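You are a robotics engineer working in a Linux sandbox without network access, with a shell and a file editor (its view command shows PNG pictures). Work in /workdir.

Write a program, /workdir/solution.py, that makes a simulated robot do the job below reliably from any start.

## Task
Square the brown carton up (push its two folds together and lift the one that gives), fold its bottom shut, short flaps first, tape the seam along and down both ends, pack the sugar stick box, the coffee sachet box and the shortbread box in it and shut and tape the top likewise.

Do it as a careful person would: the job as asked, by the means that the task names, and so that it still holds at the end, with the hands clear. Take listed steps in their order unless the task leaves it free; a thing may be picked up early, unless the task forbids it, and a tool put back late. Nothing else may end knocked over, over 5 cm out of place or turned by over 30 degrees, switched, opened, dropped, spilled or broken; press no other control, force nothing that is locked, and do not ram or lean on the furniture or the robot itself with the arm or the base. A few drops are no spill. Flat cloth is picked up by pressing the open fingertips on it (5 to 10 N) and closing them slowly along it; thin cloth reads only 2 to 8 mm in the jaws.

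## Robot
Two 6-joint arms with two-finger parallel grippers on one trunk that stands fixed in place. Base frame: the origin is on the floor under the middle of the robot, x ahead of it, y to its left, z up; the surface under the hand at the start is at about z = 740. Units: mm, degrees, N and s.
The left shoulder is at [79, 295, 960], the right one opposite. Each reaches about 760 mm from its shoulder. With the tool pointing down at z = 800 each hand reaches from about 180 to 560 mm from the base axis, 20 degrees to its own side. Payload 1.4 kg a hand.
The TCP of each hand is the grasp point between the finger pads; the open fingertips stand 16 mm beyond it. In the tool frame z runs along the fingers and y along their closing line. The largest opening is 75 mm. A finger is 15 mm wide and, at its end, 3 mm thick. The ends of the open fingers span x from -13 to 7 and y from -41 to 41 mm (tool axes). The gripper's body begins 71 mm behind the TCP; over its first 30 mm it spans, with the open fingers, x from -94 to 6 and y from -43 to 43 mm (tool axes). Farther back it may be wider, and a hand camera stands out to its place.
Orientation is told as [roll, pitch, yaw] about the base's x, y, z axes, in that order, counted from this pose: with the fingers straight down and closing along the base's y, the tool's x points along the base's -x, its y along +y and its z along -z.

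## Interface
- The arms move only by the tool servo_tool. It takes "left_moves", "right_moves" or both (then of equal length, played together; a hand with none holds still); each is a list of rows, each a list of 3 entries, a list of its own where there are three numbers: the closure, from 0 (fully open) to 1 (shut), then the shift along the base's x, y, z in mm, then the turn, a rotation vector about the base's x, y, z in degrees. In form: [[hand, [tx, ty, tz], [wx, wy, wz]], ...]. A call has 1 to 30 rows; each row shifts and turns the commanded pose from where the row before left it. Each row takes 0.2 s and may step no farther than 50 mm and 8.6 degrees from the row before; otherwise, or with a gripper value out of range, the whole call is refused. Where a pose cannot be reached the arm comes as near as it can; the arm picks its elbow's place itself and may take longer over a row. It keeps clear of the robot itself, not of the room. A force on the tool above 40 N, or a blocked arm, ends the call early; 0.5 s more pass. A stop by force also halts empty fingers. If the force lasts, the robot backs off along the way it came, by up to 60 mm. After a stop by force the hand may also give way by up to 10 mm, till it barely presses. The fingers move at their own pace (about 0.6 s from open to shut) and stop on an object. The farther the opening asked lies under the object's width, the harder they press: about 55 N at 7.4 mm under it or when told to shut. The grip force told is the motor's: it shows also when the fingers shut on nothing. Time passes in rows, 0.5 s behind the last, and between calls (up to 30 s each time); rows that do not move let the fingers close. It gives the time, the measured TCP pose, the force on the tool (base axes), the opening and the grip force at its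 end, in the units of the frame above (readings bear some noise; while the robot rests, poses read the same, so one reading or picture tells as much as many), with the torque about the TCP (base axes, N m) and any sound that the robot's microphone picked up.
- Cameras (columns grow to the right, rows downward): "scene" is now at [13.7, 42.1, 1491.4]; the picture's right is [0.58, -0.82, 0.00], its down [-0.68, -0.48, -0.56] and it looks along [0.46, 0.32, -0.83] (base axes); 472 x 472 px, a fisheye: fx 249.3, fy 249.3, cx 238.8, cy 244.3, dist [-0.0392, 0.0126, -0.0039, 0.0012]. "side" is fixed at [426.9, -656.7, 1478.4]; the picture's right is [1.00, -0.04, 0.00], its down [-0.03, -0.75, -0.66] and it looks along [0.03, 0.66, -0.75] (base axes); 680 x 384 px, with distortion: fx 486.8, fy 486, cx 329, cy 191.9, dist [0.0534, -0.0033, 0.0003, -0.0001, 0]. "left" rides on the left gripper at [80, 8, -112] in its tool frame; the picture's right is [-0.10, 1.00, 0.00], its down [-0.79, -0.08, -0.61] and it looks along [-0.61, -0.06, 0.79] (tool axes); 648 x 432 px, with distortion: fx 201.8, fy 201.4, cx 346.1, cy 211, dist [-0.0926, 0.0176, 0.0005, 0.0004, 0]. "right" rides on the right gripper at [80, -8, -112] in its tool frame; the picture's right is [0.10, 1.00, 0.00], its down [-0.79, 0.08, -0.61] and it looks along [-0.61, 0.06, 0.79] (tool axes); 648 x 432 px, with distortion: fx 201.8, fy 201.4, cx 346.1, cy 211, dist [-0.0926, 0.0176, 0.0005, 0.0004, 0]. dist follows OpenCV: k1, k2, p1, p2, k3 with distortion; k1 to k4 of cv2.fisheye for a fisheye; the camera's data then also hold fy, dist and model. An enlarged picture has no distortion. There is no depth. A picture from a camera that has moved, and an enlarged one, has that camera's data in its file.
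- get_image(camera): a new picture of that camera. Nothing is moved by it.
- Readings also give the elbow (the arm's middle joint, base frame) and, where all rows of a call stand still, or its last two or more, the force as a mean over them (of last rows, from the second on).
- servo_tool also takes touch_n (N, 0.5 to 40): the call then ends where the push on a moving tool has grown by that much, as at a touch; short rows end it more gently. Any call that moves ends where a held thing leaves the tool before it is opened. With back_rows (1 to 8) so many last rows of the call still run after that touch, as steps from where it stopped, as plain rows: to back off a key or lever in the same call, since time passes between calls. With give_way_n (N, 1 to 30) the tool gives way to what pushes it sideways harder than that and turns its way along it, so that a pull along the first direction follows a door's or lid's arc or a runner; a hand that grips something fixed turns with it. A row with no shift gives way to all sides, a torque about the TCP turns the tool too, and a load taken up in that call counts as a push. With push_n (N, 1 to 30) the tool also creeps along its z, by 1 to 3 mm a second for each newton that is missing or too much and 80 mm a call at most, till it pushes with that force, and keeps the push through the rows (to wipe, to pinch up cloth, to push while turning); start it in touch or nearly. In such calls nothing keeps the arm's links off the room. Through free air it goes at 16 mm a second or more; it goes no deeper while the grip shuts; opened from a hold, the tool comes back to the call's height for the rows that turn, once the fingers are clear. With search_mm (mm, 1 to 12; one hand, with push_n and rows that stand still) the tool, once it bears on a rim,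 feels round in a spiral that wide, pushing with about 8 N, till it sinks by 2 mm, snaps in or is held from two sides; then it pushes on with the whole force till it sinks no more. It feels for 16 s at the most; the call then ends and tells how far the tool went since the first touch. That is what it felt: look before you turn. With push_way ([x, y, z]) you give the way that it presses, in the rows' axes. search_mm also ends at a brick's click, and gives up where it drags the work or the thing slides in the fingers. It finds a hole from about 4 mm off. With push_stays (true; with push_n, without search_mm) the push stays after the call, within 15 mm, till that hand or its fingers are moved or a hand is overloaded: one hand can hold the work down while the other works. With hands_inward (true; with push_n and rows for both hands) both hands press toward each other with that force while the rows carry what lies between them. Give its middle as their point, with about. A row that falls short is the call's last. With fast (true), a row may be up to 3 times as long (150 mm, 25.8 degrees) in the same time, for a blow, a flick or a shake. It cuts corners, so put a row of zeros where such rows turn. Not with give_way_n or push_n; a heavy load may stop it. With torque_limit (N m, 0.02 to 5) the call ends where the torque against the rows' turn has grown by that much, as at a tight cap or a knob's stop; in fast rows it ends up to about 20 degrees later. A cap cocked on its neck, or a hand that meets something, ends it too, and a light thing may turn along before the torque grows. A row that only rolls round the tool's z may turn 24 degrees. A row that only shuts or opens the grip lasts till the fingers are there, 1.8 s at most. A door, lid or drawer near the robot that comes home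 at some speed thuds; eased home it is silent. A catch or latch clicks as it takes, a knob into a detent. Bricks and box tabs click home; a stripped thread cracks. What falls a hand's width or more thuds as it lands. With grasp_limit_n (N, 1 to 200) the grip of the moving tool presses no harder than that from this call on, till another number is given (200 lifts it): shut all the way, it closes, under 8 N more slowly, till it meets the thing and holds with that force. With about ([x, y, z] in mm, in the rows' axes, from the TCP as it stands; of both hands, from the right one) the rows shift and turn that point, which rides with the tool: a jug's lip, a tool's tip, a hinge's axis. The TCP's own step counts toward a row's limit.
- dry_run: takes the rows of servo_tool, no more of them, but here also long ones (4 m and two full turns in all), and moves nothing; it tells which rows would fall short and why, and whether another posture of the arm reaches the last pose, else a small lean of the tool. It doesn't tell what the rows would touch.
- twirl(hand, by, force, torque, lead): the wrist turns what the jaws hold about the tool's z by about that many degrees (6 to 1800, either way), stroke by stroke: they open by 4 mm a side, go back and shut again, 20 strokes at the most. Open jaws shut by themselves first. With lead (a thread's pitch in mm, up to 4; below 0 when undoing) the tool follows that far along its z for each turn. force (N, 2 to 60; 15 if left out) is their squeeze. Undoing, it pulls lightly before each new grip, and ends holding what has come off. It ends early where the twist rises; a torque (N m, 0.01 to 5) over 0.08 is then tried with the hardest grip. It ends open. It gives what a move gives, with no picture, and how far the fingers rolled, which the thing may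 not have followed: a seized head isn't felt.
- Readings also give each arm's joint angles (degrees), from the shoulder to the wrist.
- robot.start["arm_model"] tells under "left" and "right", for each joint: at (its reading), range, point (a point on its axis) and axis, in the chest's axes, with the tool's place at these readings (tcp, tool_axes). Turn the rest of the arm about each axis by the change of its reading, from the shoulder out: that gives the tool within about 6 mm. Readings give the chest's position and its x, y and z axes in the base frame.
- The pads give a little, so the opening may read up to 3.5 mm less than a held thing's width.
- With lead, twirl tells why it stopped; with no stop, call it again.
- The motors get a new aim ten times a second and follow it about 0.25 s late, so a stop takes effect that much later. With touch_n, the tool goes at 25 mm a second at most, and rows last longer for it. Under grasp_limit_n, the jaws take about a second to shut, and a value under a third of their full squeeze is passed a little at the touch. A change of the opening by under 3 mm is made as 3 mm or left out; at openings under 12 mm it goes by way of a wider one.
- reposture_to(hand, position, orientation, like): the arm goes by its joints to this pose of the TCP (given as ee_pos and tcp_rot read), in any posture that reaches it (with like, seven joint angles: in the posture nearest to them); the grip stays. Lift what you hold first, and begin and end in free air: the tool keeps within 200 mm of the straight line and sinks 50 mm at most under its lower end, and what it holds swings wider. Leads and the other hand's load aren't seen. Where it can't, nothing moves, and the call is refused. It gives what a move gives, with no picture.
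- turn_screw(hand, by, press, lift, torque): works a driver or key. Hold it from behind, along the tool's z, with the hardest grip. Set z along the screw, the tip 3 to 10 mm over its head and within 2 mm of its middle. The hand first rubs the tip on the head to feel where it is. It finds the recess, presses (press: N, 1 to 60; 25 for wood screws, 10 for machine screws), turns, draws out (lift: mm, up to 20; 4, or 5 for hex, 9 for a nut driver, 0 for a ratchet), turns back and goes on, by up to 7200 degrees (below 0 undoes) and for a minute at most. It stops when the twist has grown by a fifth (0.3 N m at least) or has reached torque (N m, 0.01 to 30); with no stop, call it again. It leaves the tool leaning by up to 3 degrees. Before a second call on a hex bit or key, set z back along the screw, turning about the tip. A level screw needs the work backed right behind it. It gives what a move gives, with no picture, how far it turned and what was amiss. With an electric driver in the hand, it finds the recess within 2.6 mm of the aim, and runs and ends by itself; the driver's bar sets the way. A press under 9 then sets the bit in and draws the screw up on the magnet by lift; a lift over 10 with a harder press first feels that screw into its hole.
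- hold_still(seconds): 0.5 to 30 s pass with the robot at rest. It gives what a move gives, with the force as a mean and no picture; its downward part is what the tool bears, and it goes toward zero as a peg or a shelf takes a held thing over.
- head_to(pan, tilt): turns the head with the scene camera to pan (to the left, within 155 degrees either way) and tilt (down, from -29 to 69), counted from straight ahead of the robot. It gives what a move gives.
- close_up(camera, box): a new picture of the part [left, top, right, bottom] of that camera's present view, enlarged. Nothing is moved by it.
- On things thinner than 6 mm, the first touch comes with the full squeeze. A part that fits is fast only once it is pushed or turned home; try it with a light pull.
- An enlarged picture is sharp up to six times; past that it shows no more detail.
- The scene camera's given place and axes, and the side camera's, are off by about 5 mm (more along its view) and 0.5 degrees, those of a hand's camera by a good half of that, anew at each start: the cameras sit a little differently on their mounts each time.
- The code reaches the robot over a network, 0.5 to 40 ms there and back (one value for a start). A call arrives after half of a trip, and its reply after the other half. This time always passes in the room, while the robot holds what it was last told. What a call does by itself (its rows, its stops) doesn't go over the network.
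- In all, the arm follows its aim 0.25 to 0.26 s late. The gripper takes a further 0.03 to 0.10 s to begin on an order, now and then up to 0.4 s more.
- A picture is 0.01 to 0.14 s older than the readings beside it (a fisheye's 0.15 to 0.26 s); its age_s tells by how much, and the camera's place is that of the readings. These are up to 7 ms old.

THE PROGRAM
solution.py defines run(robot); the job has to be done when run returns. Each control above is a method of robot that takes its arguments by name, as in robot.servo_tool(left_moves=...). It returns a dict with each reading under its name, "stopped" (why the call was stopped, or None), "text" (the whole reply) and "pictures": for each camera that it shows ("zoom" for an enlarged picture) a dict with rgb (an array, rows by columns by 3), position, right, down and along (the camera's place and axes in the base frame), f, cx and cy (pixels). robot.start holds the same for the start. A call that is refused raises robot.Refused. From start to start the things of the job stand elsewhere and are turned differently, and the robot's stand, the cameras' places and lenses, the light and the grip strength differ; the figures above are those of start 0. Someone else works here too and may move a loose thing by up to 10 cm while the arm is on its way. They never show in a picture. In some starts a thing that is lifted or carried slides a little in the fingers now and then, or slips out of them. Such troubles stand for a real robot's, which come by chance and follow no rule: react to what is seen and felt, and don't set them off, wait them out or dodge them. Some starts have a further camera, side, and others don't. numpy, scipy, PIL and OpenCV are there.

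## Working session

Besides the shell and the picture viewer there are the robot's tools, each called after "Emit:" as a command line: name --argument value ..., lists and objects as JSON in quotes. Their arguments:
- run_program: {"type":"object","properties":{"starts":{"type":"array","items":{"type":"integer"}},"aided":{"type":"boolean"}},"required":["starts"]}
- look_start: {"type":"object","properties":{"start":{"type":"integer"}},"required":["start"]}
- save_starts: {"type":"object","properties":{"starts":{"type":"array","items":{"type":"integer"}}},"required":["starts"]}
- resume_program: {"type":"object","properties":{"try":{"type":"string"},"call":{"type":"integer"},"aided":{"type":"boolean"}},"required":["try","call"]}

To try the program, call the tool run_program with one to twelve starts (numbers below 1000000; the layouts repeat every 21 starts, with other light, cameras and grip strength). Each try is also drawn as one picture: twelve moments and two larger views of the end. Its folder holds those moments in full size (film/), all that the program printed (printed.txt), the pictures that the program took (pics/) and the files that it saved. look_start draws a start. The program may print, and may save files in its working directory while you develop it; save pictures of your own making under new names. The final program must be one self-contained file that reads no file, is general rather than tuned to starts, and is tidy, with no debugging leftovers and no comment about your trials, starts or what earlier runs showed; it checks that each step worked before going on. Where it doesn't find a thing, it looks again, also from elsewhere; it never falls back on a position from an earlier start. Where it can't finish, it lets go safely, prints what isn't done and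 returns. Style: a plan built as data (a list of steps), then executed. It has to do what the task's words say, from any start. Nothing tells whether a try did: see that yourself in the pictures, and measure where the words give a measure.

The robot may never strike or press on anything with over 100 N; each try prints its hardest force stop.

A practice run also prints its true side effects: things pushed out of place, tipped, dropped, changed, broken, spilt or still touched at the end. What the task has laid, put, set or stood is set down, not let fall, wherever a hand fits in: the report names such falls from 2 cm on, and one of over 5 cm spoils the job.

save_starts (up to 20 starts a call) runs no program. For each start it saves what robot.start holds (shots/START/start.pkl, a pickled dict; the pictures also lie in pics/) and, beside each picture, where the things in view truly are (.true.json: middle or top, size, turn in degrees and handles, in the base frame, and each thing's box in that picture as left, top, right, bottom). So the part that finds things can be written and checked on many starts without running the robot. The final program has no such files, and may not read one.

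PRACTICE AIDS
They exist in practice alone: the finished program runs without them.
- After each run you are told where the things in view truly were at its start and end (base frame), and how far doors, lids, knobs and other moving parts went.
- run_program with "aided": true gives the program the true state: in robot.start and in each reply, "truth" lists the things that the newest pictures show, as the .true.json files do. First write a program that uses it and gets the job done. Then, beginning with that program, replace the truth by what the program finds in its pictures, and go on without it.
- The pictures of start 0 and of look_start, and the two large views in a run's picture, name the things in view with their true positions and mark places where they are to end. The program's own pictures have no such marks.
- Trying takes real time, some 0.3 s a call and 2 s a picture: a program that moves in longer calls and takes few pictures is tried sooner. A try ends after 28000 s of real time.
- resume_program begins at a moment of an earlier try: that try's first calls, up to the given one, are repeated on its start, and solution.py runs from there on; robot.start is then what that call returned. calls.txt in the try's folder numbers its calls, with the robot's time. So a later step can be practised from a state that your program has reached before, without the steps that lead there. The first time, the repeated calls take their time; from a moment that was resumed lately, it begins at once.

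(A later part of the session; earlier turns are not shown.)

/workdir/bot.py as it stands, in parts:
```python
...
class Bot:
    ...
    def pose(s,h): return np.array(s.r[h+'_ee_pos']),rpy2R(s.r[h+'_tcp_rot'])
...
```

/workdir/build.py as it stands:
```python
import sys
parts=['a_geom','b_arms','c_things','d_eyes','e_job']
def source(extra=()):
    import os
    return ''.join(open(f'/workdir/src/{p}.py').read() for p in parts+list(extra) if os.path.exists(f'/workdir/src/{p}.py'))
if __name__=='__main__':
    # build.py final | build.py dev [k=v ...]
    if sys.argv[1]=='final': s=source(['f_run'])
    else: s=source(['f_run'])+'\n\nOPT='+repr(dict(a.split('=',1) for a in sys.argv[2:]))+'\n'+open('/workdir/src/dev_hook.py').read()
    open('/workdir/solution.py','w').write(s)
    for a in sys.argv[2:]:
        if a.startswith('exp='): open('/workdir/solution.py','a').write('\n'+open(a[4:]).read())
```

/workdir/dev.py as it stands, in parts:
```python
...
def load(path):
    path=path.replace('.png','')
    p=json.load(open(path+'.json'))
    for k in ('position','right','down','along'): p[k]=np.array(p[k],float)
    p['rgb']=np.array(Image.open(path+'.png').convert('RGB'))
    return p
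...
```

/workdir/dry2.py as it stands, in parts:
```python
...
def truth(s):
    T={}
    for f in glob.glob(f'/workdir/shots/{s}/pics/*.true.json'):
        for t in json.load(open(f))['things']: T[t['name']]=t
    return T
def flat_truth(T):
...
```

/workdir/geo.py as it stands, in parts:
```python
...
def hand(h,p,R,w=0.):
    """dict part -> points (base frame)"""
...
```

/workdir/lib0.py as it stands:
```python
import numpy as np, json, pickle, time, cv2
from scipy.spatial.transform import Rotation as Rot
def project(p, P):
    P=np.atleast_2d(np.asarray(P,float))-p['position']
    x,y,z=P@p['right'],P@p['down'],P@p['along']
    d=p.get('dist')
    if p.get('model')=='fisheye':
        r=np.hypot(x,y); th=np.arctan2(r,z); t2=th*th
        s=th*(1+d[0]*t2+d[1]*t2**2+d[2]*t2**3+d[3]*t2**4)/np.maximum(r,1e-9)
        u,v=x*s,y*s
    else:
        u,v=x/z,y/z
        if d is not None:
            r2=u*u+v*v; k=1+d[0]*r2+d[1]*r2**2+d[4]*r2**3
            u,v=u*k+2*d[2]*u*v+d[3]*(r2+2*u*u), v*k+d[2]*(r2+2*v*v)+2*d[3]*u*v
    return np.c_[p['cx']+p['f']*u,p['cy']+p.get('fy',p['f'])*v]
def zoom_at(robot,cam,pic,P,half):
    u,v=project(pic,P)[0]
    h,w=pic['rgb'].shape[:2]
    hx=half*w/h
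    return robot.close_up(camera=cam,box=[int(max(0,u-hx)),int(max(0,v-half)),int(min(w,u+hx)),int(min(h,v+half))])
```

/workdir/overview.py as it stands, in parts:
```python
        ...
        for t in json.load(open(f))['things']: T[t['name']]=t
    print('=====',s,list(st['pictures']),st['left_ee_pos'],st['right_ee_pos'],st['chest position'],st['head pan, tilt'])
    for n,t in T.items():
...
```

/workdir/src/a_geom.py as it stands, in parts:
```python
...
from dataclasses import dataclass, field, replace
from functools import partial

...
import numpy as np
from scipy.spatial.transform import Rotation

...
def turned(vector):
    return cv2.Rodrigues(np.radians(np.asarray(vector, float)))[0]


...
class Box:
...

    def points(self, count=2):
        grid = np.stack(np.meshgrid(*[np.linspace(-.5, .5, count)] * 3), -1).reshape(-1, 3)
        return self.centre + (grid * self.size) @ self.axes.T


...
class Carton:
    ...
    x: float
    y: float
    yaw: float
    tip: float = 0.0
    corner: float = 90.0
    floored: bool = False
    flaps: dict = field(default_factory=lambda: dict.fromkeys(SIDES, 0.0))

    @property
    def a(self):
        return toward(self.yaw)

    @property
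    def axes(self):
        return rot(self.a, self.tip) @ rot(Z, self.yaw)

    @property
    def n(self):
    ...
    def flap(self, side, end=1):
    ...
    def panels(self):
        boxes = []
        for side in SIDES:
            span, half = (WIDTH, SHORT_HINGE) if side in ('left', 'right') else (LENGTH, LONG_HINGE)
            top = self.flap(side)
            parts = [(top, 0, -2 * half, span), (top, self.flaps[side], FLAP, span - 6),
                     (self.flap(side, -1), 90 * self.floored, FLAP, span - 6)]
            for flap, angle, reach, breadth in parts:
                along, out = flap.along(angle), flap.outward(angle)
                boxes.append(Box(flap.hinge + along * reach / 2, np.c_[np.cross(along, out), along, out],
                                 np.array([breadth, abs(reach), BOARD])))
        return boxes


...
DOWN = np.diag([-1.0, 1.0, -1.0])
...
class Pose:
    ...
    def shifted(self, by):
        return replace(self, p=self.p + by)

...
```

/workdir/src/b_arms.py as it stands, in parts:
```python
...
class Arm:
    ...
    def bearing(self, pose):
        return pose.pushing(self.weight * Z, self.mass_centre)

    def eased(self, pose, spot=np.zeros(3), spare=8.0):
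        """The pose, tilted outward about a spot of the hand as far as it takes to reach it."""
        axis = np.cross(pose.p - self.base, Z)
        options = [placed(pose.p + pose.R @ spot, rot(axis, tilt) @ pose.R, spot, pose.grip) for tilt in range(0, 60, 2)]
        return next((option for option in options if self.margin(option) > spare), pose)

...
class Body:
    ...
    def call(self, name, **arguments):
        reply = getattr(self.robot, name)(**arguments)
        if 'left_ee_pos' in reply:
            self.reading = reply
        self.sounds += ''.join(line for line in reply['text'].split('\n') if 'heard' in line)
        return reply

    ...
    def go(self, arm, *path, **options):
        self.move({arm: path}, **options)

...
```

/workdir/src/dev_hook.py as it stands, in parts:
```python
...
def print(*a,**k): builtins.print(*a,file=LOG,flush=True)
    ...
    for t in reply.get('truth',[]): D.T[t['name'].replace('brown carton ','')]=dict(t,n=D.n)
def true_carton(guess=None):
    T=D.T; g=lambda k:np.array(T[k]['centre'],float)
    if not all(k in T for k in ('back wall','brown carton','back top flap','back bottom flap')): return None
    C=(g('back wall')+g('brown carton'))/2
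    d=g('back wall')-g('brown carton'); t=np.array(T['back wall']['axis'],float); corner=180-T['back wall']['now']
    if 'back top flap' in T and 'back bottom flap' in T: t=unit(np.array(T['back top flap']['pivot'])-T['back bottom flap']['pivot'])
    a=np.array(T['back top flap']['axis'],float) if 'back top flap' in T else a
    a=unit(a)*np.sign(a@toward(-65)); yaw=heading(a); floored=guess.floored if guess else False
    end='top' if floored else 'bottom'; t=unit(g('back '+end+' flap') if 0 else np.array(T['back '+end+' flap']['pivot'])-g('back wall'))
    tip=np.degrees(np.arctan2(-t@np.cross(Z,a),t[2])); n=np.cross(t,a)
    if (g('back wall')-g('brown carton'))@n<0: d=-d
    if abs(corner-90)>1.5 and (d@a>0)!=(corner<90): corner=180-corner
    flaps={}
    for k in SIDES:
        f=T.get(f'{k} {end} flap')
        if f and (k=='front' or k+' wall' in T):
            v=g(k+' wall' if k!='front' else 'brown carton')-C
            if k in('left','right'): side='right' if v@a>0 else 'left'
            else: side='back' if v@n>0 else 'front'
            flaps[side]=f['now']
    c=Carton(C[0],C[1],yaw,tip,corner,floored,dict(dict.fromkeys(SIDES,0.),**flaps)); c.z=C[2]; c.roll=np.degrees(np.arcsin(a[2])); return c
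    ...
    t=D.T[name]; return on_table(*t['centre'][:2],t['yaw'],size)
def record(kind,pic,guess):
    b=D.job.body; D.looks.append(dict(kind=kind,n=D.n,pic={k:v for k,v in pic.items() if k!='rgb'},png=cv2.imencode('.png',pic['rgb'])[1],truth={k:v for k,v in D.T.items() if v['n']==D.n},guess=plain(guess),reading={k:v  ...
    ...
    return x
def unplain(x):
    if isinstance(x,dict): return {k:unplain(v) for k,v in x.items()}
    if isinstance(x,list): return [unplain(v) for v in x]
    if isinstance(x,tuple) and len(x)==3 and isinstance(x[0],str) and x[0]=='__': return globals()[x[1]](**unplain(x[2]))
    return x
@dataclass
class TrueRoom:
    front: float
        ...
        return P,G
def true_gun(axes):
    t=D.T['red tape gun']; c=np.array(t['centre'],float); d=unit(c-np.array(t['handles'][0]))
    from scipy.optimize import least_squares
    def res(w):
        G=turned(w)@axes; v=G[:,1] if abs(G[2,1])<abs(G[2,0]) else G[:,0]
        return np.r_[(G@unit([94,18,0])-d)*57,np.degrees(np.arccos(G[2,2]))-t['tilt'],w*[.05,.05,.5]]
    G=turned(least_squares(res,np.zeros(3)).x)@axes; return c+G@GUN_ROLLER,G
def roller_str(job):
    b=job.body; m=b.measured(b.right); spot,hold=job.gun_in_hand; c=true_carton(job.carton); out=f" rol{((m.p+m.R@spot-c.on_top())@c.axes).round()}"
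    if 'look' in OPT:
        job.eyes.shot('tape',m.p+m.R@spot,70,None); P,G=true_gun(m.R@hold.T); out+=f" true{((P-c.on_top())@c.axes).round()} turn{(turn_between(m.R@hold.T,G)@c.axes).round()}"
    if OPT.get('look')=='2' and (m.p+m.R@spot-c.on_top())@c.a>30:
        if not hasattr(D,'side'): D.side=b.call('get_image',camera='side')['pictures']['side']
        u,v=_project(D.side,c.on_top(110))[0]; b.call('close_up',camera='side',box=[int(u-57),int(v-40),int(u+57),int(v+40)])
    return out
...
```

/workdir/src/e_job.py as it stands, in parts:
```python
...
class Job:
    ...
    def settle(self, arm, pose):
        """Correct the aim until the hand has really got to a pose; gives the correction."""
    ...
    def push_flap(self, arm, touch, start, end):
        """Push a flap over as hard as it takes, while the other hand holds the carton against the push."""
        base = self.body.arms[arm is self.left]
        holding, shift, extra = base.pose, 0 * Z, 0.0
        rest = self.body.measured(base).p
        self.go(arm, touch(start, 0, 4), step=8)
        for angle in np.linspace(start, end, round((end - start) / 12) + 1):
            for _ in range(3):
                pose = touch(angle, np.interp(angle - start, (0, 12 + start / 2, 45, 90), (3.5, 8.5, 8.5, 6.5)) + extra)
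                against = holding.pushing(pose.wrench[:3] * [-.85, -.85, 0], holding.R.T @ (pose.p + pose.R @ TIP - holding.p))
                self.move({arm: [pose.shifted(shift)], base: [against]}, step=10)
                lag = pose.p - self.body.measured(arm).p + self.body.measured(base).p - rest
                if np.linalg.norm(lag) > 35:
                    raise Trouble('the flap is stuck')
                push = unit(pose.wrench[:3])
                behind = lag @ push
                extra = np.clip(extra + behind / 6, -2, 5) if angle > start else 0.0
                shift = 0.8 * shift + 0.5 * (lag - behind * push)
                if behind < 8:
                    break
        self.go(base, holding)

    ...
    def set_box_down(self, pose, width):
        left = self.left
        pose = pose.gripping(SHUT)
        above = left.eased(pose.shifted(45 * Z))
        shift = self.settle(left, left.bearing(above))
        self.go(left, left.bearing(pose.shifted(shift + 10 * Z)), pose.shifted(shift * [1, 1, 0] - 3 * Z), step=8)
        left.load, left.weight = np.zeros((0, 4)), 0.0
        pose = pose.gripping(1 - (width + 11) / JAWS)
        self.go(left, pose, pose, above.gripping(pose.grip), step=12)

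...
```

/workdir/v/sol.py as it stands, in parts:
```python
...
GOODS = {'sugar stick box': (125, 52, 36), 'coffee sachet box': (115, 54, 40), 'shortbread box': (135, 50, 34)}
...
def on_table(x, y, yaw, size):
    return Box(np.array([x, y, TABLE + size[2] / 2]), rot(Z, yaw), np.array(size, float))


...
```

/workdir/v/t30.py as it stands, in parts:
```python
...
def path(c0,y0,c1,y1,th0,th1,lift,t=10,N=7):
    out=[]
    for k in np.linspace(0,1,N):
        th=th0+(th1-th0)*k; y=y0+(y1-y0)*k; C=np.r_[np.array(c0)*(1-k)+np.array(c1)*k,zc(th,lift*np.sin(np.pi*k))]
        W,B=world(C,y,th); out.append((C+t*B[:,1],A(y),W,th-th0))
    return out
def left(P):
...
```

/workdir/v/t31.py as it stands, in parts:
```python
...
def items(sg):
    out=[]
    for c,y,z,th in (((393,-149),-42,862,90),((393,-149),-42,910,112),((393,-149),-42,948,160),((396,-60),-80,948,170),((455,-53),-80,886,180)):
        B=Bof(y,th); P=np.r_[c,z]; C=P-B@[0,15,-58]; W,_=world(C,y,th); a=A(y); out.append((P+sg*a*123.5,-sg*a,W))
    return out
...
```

```bash
cd /workdir; python3 - <<'E'
s=open('src/e_job.py').read()
s=s.replace("""        above = left.eased(pose.shifted(45 * Z))
        shift = self.settle(left, left.bearing(above))
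        self.go(left, left.bearing(pose.shifted(shift + 10 * Z)), pose.shifted(shift * [1, 1, 0] - 3 * Z), step=8)""","""        above = left.eased(pose.shifted(45 * Z), spare=16)
        shift = self.settle(left, left.bearing(above))
        self.go(left, left.bearing(left.eased(pose.shifted(shift + 10 * Z))), pose.shifted(shift * [1, 1, 0] - 3 * Z), step=8)""")
s=s.replace("(0, 12 + start / 2, 45, 90), (3.5, 8.5, 8.5, 6.5))","(0, 12 + start / 2, 45, 120), (3.5, 8.5, 8.5, 5))")
open('src/e_job.py','w').write(s)
E
cat > looks.py <<'E'
import pickle,cv2,numpy as np,sys,glob
def looks(run):
    L=pickle.load(open(f'/workdir/runs/{run}/looks.pkl','rb'))
    for l in L:
        if 'png' in l: l['pic']['rgb']=cv2.imdecode(l['png'],1)
    return L
def sheet(ims,cols,path='/workdir/v/a.png',scale=1,labels=None):
    ims=[cv2.resize(np.ascontiguousarray(i),None,fx=scale,fy=scale,interpolation=cv2.INTER_AREA if scale<1 else cv2.INTER_CUBIC) for i in ims]; h=max(i.shape[0] for i in ims); w=max(i.shape[1] for i in ims)
    S=np.zeros((h*-(-len(ims)//cols),w*cols,3),np.uint8)
    for k,i in enumerate(ims):
        if labels: cv2.putText(i,str(labels[k]),(2,11),0,.42,(255,255,0),1)
        S[k//cols*h:k//cols*h+i.shape[0],k%cols*w:k%cols*w+i.shape[1]]=i
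    cv2.imwrite(path,S[...,::-1])
E
python3 - <<'E'
from looks import *
L=looks('104_start6')+looks('108_start6'); print([(i,l['kind'],l['n']) for i,l in enumerate(L)])
E
```

```text
[(0, 'view', 4), (1, 'tip left', 7), (2, 'tip right', 8), (3, 'tip left', 11), (4, 'tip right', 12), (5, 'room', 15), (6, 'carton', 16), (7, 'goods', 17), (8, 'gun', 18), (9, 'goods', 19), (10, 'carton', 20), (11, 'carton', 21), (12, 'carton', 24), (13, 'carton', 28), (14, 'carton', 29), (15, 'carton', 31), (16, 'carton', 35), (17, 'carton', 36), (18, 'carton', 39), (19, 'carton', 57), (20, 'carton', 58), (21, 'carton', 59), (22, 'carton', 62), (23, 'carton', 69), (24, 'gun', 70), (25, 'gun', 72), (26, 'carton', 78), (27, 'carton', 81), (28, 'gun', 154), (29, 'gun', 156), (30, 'carton', 165), (31, 'roller', 166), (32, 'carton', 197), (33, 'carton', 200), (34, 'carton', 207), (35, 'carton', 208), (36, 'carton', 209), (37, 'carton', 212), (38, 'carton', 219), (39, 'goods', 220), (40, 'goods', 222), (41, 'carton', 226), (42, 'goods', 237), (43, 'goods', 239), (44, 'carton', 243), (45, 'goods', 254), (46, 'goods', 256), (47, 'carton', 260)]
```

```bash
cd /workdir; python3 - <<'E'
from looks import *
L=looks('104_start6')+looks('108_start6'); I=[0,1,4,5,6,12,18,19,22,23,25,27,30,31,33,34,37,38,40,47]
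sheet([L[i]['pic']['rgb'] for i in I],5,scale=.8,labels=[f"{i} {L[i]['kind']}" for i in I])
E
```

```text
(no output)
```

View /workdir/v/a.png

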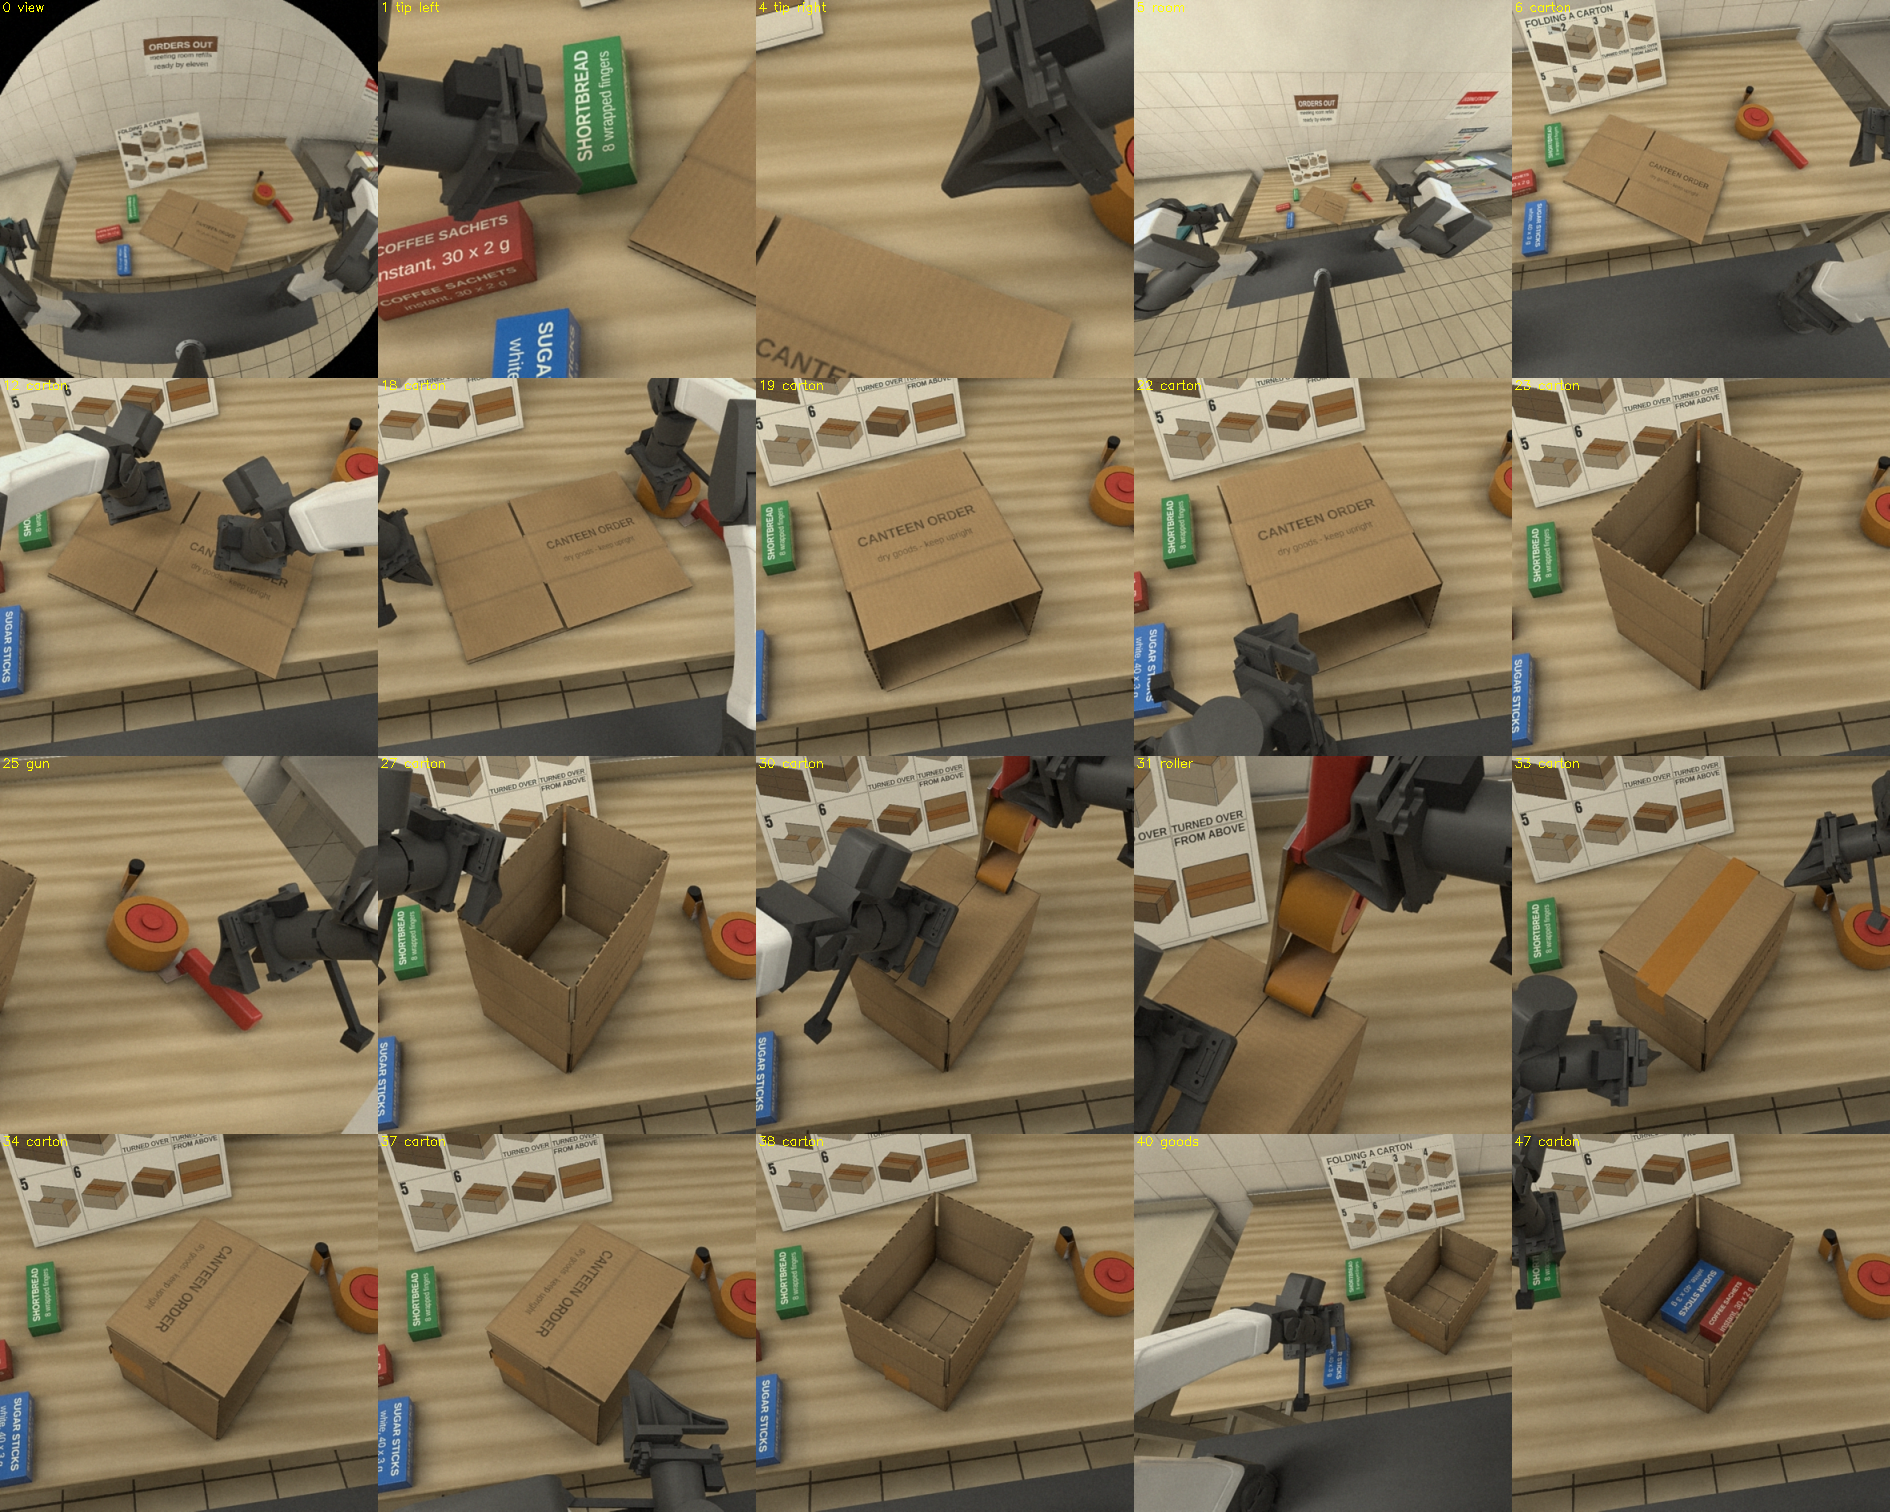

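```bash
cd /workdir; python3 - <<'E'
from looks import *
A=looks('104_start6'); B=looks('104_start10'); C=looks('104_start5'); D=looks('104_start0')
def pick(L,k): return [l for l in L if l['kind']=='carton'][k]['pic']['rgb']
ims=[pick(A,1),pick(B,1),pick(C,1),pick(D,-6),pick(B,-3)]
out=[[],[],[]]
for im in ims:
    f=np.log(cv2.GaussianBlur(im.astype(np.float32),(0,0),.8)+8)
    c=cv2.GaussianBlur((f[...,0]-f[...,1])-.45*(f[...,1]-f[...,2]),(0,0),1.2); c-=np.median(c)
    L=f.mean(2); g=np.hypot(cv2.Sobel(L,-1,1,0)/8,cv2.Sobel(L,-1,0,1)/8)
    out[0].append(im); out[1].append(np.repeat(np.clip(128+c*1800,0,255).astype(np.uint8)[...,None],3,2)); out[2].append(np.repeat(np.clip(g*5000,0,255).astype(np.uint8)[...,None],3,2))
sheet(sum(out,[]),5,scale=.8)
print({k:v for k,v in A[6]['pic'].items() if k!='rgb'}); print({k:v for k,v in A[0]['pic'].items() if k!='rgb'})
E
```

```text
{'position': array([  30.5,  -10.8, 1496.6]), 'right': array([-0.1394, -0.9902,  0.    ]), 'down': array([-0.781 ,  0.1099, -0.6148]), 'along': array([ 0.6088, -0.0857, -0.7887]), 'f': 363.0, 'cx': 162.7, 'cy': 154.8, 'age_s': 0.203}
{'position': array([  30.5,  -10.8, 1496.6]), 'right': array([-0.1393, -0.9903,  0.    ]), 'down': array([-0.781 ,  0.1098, -0.6148]), 'along': array([ 0.6088, -0.0856, -0.7887]), 'f': 249.3, 'cx': 238.8, 'cy': 244.3, 'fy': 249.3, 'dist': array([-0.0392,  0.0126, -0.0039,  0.0012]), 'model': 'fisheye', 'age_s': 0.226}
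```

View /workdir/v/a.png

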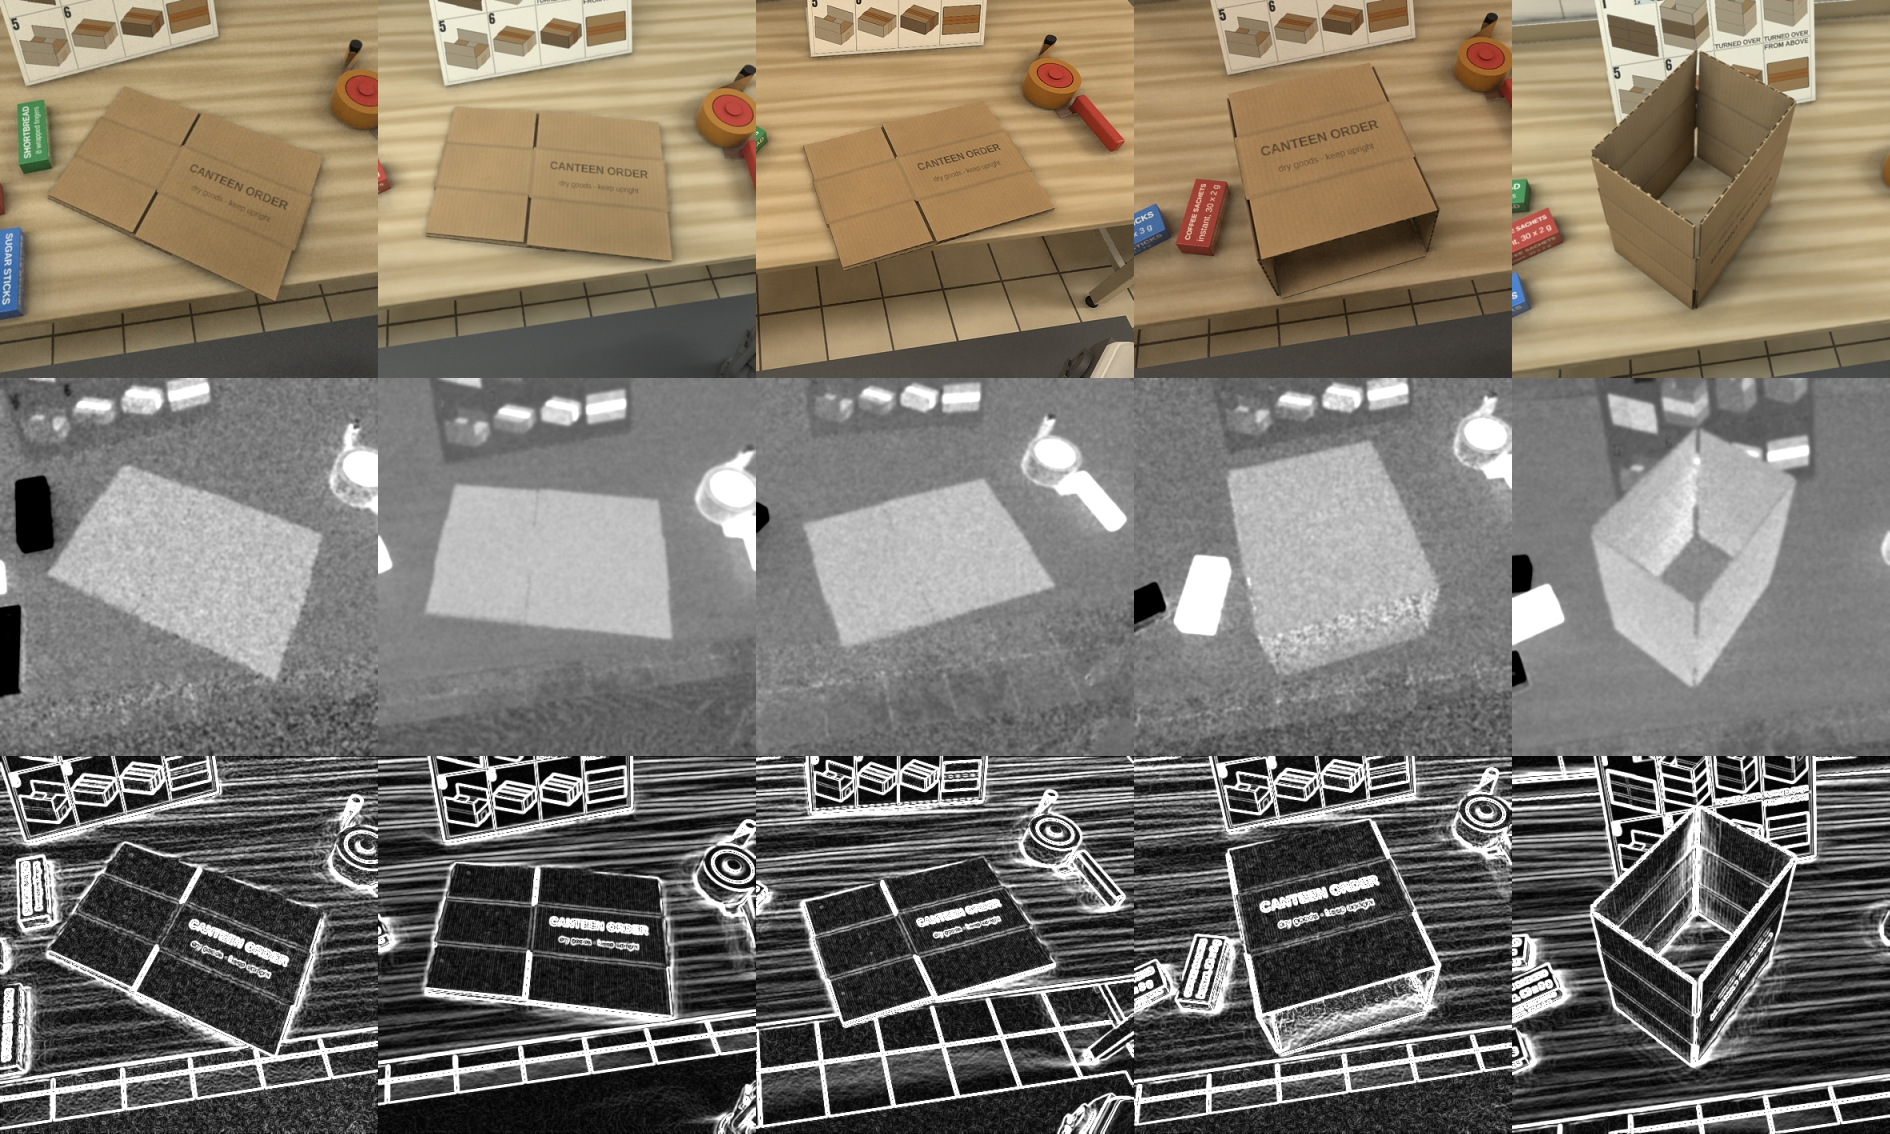

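```bash
cd /workdir; cat > v/c1.py <<'E'
import sys; sys.path.insert(0,'/workdir')
from dry2 import *
from dev import load
from lib0 import project
import cv2
def patch(p,P):
    q=project(p,P).round().astype(int); ok=(q>=0).all(1)&(q[:,0]<p['rgb'].shape[1])&(q[:,1]<p['rgb'].shape[0]); q=q[ok]
    if len(q)<3: return np.full(3,np.nan)
    f=np.log(p['rgb'][q[:,1],q[:,0]].astype(float)+8); return np.median(np.c_[f[:,0]-f[:,1],f[:,1]-f[:,2],f[:,1]],0)
g=np.stack(np.meshgrid(np.linspace(-1,1,9),np.linspace(-1,1,9)),-1).reshape(-1,2)
for s in range(21):
    p=load(f'/workdir/shots/{s}/pics/000_scene.png'); T=truth(s); c=flat_truth(T)
    wood=patch(p,np.c_[560+g[:,0]*200,250+g[:,1]*180,np.full(81,740)])
    car=patch(p,c.centre*[1,1,0]+750*Z+np.outer(g[:,0]*180,c.a)+np.outer(g[:,1]*110,np.cross(Z,c.a)))-wood
    out=[]
    for k in GOODS:
        t=T[k]; b=on_table(*t['centre'][:2],t['yaw'],GOODS[k]); out.append((patch(p,b.centre+np.c_[g*[50,22],np.full(81,17)]@b.axes.T)-wood)[:2])
    print(s,'wood',(wood*100).round(),'carton',(car*100).round(),'c=%.1f'%(100*(car[0]-.45*car[1])),*[(o*100).round() for o in out])
E
python3 v/c1.py
```

```text
0 wood [ 16.  29. 475.] carton [  8.   8. -16.] c=4.4 [-40. -54.] [ 54. -11.] [-23.  -1.]
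1 wood [ 14.  24. 494.] carton [  6.   7. -21.] c=3.2 [-47. -58.] [ 48. -11.] [-49.   8.]
2 wood [ 17.  30. 487.] carton [  8.   9. -14.] c=3.6 [-44. -57.] [52. -9.] [-53.  16.]
3 wood [ 16.  27. 507.] carton [  5.   6. -21.] c=2.8 [-41. -57.] [ 49. -12.] [-45.   8.]
4 wood [ 11.  26. 489.] carton [  6.   5. -25.] c=3.2 [-51. -61.] [ 63. -14.] [-55.  12.]
5 wood [ 18.  34. 502.] carton [  6.   6. -23.] c=3.5 [-47. -62.] [ 66. -10.] [-54.  10.]
6 wood [ 11.  26. 472.] carton [  7.   9. -16.] c=3.4 [-46. -58.] [ 49. -10.] [-13. -14.]
7 wood [ 10.  22. 477.] carton [  7.   9. -20.] c=3.1 [-44. -55.] [ 52. -11.] [-10. -14.]
8 wood [ 13.  27. 493.] carton [  7.   8. -29.] c=3.2 [-42. -54.] [ 61. -10.] [-52.  12.]
9 wood [  2.  12. 514.] carton [ 16.  23. -26.] c=6.0 [-34. -42.] [35. -0.] [-39.  25.]
10 wood [  9.  23. 508.] carton [  8.   9. -26.] c=3.7 [-39. -54.] [ 37. -11.] [-11. -18.]
11 wood [ 18.  30. 491.] carton [  7.   7. -13.] c=4.2 [-43. -58.] [ 55. -13.] [-50.  12.]
12 wood [ 12.  27. 479.] carton [  8.  10. -10.] c=3.6 [-36. -51.] [ -9. -18.] [-10.   2.]
13 wood [ 19.  28. 501.] carton [  8.   8. -12.] c=4.1 [-54. -63.] [ 52. -13.] [-48.   9.]
14 wood [ 10.  24. 494.] carton [  6.   6. -20.] c=3.5 [-45. -59.] [ 56. -14.] [-49.  11.]
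15 wood [  5.  10. 488.] carton [ 16.  26. -19.] c=4.7 [-23. -30.] [53.  4.] [-0. -0.]
16 wood [ 17.  29. 488.] carton [  6.   4. -16.] c=4.1 [-45. -61.] [ 55. -15.] [-50.   7.]
17 wood [  7.  21. 478.] carton [ 7.  8. -4.] c=4.1 [-52. -62.] [ 54. -13.] [-40.   5.]
18 wood [  6.  18. 463.] carton [9. 9. 1.] c=4.8 [-43. -56.] [ 46. -12.] [-55.  17.]
19 wood [ 11.  26. 492.] carton [  7.   7. -24.] c=3.5 [-48. -59.] [  5. -16.] [-51.  11.]
20 wood [ 13.  23. 498.] carton [  7.   8. -26.] c=3.3 [-40. -55.] [ 56. -11.] [-50.  13.]
```

```bash
cd /workdir; python3 - <<'E'
from looks import *
R=['104_start10','104_start5','104_start0','104_start6']
ims=[];lab=[]
for r in R:
    L=looks(r)
    for k in ('gun','goods'): l=[l for l in L if l['kind']==k][0]; ims.append(l['pic']['rgb']); lab.append(r+k)
sheet(ims,4,labels=lab)
E
```

```text
(no output)
```

View /workdir/v/a.png

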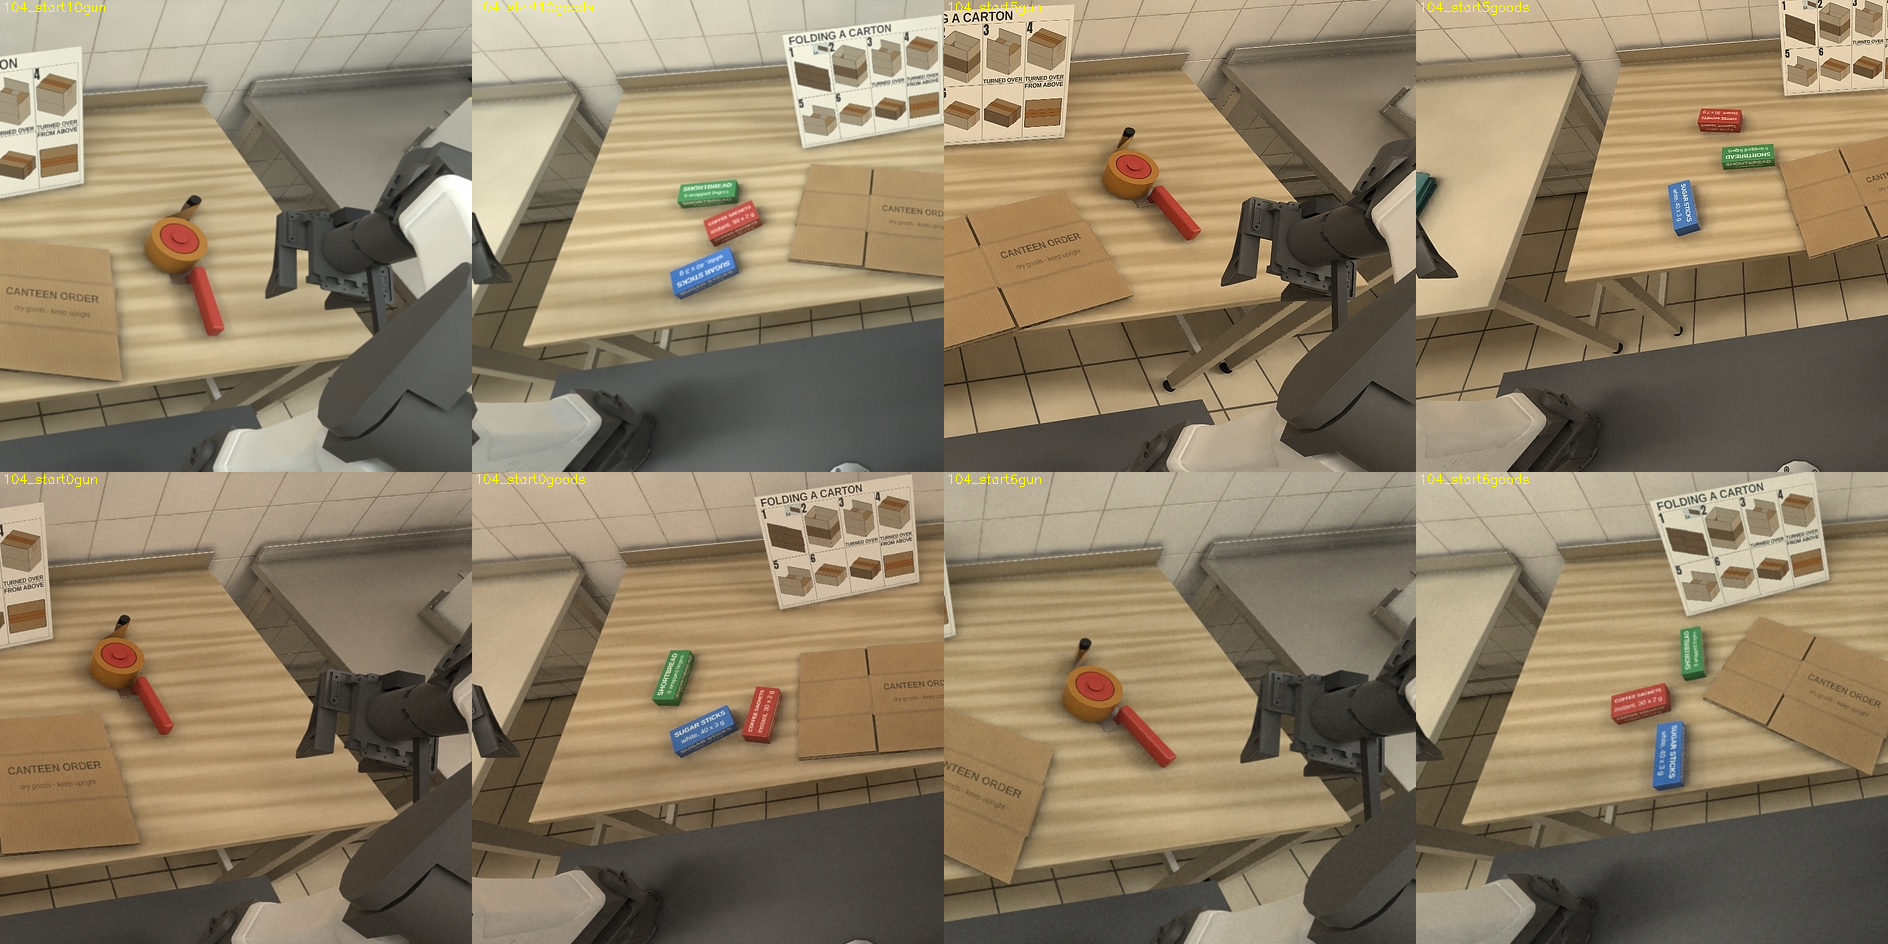

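```bash
cd /workdir; python3 - <<'E'
s=open('src/a_geom.py').read()
s=s.replace("from functools import partial","from functools import cached_property, partial")
s=s.replace("from scipy.spatial.transform import Rotation","from scipy.optimize import least_squares, minimize\nfrom scipy.spatial.transform import Rotation")
s=s.replace("""    @property
    def axes(self):""","""    @cached_property
    def axes(self):""").replace("""    @property
    def centre(self):""","""    @cached_property
    def centre(self):""")
s=s.replace("""    def points(self, count=2):
        grid = np.stack(np.meshgrid(*[np.linspace(-.5, .5, count)] * 3), -1).reshape(-1, 3)
        return self.centre + (grid * self.size) @ self.axes.T""","""    def points(self, count=2):
        return self.centre + (lattice(count) * self.size) @ self.axes.T""")
s=s.replace("""@dataclass
class Box:""","""@cache
def lattice(count):
    return np.stack(np.meshgrid(*[np.linspace(-.5, .5, count)] * 3), -1).reshape(-1, 3)


@dataclass
class Box:""").replace("import cached_property, partial","import cache, cached_property, partial")
s=s.replace("""            top = self.flap(side)
            parts""","""            top = self.flap(side)
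            hinge = np.cross(top.up, top.inward)
            parts""").replace("np.c_[np.cross(along, out), along, out],","np.array([hinge, along, out]).T,")
open('src/a_geom.py','w').write(s)
E
cat > src/d_eyes.py <<'E'


# ---------------------------------------------------------------- seeing

# log(red / green) and log(green / blue) of each material, less those of the table's wood
COLOURS = {'wood': (0, 0), 'card': (.08, .09), 'grey': (-.12, -.23), 'blue': (-.5, -.62), 'green': (-.55, .13),
           'red': (.65, -.13), 'orange': (.36, .7)}


def climb(score, start, steps, rounds=200):
    """The parameters near a start at which a score is highest, and that score."""
    simplex = np.asarray(start, float) + np.r_[np.zeros((1, len(steps))), np.diag(steps)]
    best = minimize(lambda p: -score(p), start, method='Nelder-Mead',
                    options=dict(initial_simplex=simplex, xatol=.25, fatol=np.inf, maxfev=rounds))
    return best.x, -best.fun


class View:
    """An enlarged picture of the head camera, and the material that each of its pixels shows."""

    def __init__(self, picture, mount, wood=None):
        self.picture = picture
        self.position = picture['position'] + mount[:3]
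        self.axes = turned(mount[3:]) @ np.c_[picture['right'], picture['down'], picture['along']]
        self.middle, self.focal = np.array([picture['cx'], picture['cy']]), picture['f']
        red, green, blue = cv2.split(np.log(cv2.GaussianBlur(picture['rgb'].astype(np.float32), (0, 0), 1.1) + 3))
        self.light, self.tone = green, np.dstack([red - green, green - blue])
        self.wood = wood

    @cached_property
    def material(self):
        return np.argmin([((self.tone - self.wood[:2] - colour) ** 2).sum(2) for colour in COLOURS.values()], 0)

    def shows(self, *materials):
        return np.isin(self.material, [list(COLOURS).index(name) for name in materials])

    def cardness(self):
        """From -1 on wood to 1 on card, which is a little redder for its yellowness."""
        redness = (self.tone - self.wood[:2]) @ [1, -.45]
        return np.where(self.shows('wood', 'card'), np.clip(redness / .019 - 1, -1, 1), -1)

    def pixels(self, points):
        local = (points - self.position) @ self.axes
        return self.middle + self.focal * local[..., :2] / local[..., 2:]

    def at_height(self, pixels, z):
        rays = np.insert((pixels - self.middle) / self.focal, 2, 1, -1) @ self.axes.T
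        return self.position + rays * (z - self.position[2]) / rays[..., 2:]

    def cover(self, solids):
        """The pixels that convex solids, each given by its corners, take up."""
        mask = np.zeros(self.light.shape, np.uint8)
        for solid in solids:
            cv2.fillConvexPoly(mask, cv2.convexHull((self.pixels(solid) * 16).astype(np.int32)), 1, shift=4)
        return mask

    def total(self, evidence, solids):
        return cv2.mean(evidence, mask := self.cover(solids))[0] * cv2.countNonZero(mask)
E
cat > vis.py <<'E'
import sys; sys.path.insert(0,'/workdir')
from dry2 import *
from looks import *
import time
H=open('/workdir/src/dev_hook.py').read()
D=types.SimpleNamespace(T={})
exec(H[H.index('def true_carton'):H.index('def record')]+H[H.index('def unplain'):H.index('@dataclass\nclass TrueRoom')]+H[H.index('def true_gun'):H.index('def roller_str')])
def withtruth(L,T=None):
    D.T=dict(T or {})
    for l in L:
        D.T.update(l['truth']); l['g']=unplain(l['guess']); g=l['g'] if isinstance(l['g'],Carton) else None
        if g is None and l['kind']!='carton': g=next((unplain(k['guess']) for k in L if k['kind']=='carton' and k['n']>=l['n']-1 and k['guess']),None)
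        l['c']=true_carton(g) if l['truth'] else None; l['T']=dict(D.T)
    return L
def woodof(l):
    v=View(l['pic'],np.zeros(6)); m=v.cover([on_table(550,100,0,(380,700,1)).points()])>0
    return np.r_[np.median(v.tone[m],0),np.median(v.light[m])]
def draw(im,v,solids,col=(0,255,255)):
    im=np.ascontiguousarray(im.copy())
    for s in solids: cv2.polylines(im,[cv2.convexHull((v.pixels(s)*16).astype(np.int32))],True,col,1,cv2.LINE_AA,4)
    return im
GC=dict(zip(GOODS,('blue','red','green')))
def truecam(L):
    """camera mount that makes true things fit"""
    wood=woodof([l for l in L if l['kind']=='goods'][0]); terms=[]
    for l in L:
        if not l['truth']: continue
        v=View(l['pic'],np.zeros(6),wood)
        if l['kind']=='goods' and len(terms)<6:
            for k in GOODS:
                t=l['T'][k]; terms.append((l['pic'],(v.shows(GC[k])*2.-1)*~v.shows('grey'),[on_table(*t['centre'][:2],t['yaw'],GOODS[k]).points()]))
        if l['kind']=='carton' and l['reading']['left_ee_pos'][1]>480 and l['reading']['right_ee_pos'][1]<-480 and l['c']:
            terms.append((l['pic'],v.cardness(),[b.points() for b in l['c'].panels()]))
    vs=[View(p,np.zeros(6),wood) for p,_,_ in terms]; base=[(v.position,v.axes) for v in vs]
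    def score(m):
        t=0
        for v,(p,A),(_,e,s) in zip(vs,base,terms): v.position=p+m[:3]; v.axes=turned(m[3:]/10)@A; t+=v.total(e,s)/np.sqrt(len(s))
        return t-(m**2).sum()*.5
    m=np.zeros(6)
    for k in range(3): m,_=climb(score,m,np.full(6,5.-k),400)
    return np.r_[m[:3],m[3:]/10],wood
E
cat > v/c2.py <<'E'
import sys; sys.path.insert(0,'/workdir')
from vis import *
ims=[]; C={}
for r in ['104_start0','104_start5','104_start6','104_start10']:
    L=withtruth(looks(r)); m,wood=truecam(L); C[r]=(m,wood); print(r,m[:3],m[3:].round(2).tolist(),wood)
    l=[l for l in L if l['kind']=='carton' and l['c']][-3]; v=View(l['pic'],m,wood); ims.append(draw(l['pic']['rgb'],v,[b.points() for b in l['c'].panels()]))
    for l in [l for l in L if l['kind'].startswith('tip')]:
        v=View(l['pic'],m,wood); h=l['kind'][4:]; rd=l['reading']; R=Rotation.from_euler('xyz',rd[h+'_tcp_rot'],degrees=True).as_matrix()@DOWN
        Hn=geo.hand(h,np.array(rd[h+'_ee_pos']),R,0); ims.append(draw(l['pic']['rgb'],v,[np.r_[Hn['f+'],Hn['f+tip']],np.r_[Hn['f-'],Hn['f-tip']],Hn['rail']]))
pickle.dump(C,open('v/cams.pkl','wb')); sheet(ims,5,scale=.8)
E
time python3 v/c2.py
```

```text
104_start0 [-2.6  2.2  8.1] [0.11, -0.16, -0.17] [0.2 0.3 4.9]
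104_start5 [-1.7 -1.7  4. ] [-0.12, 0.34, 0.09] [0.2 0.3 5.1]Traceback (most recent call last):
  File "/workdir/v/c2.py", line 6, in <module>
    l=[l for l in L if l['kind']=='carton' and l['c']][-3]; v=View(l['pic'],m,wood); ims.append(draw(l['pic']['rgb'],v,[b.points() for b in l['c'].panels()]))
      ~~~~~~~~~~~~~~~~~~~~~~~~~~~~~~~~~~~~~~~~~~~~~~~~^^^^
IndexError: list index out of range

real	0m2.797s
user	0m2.713s
sys	0m0.232s
```

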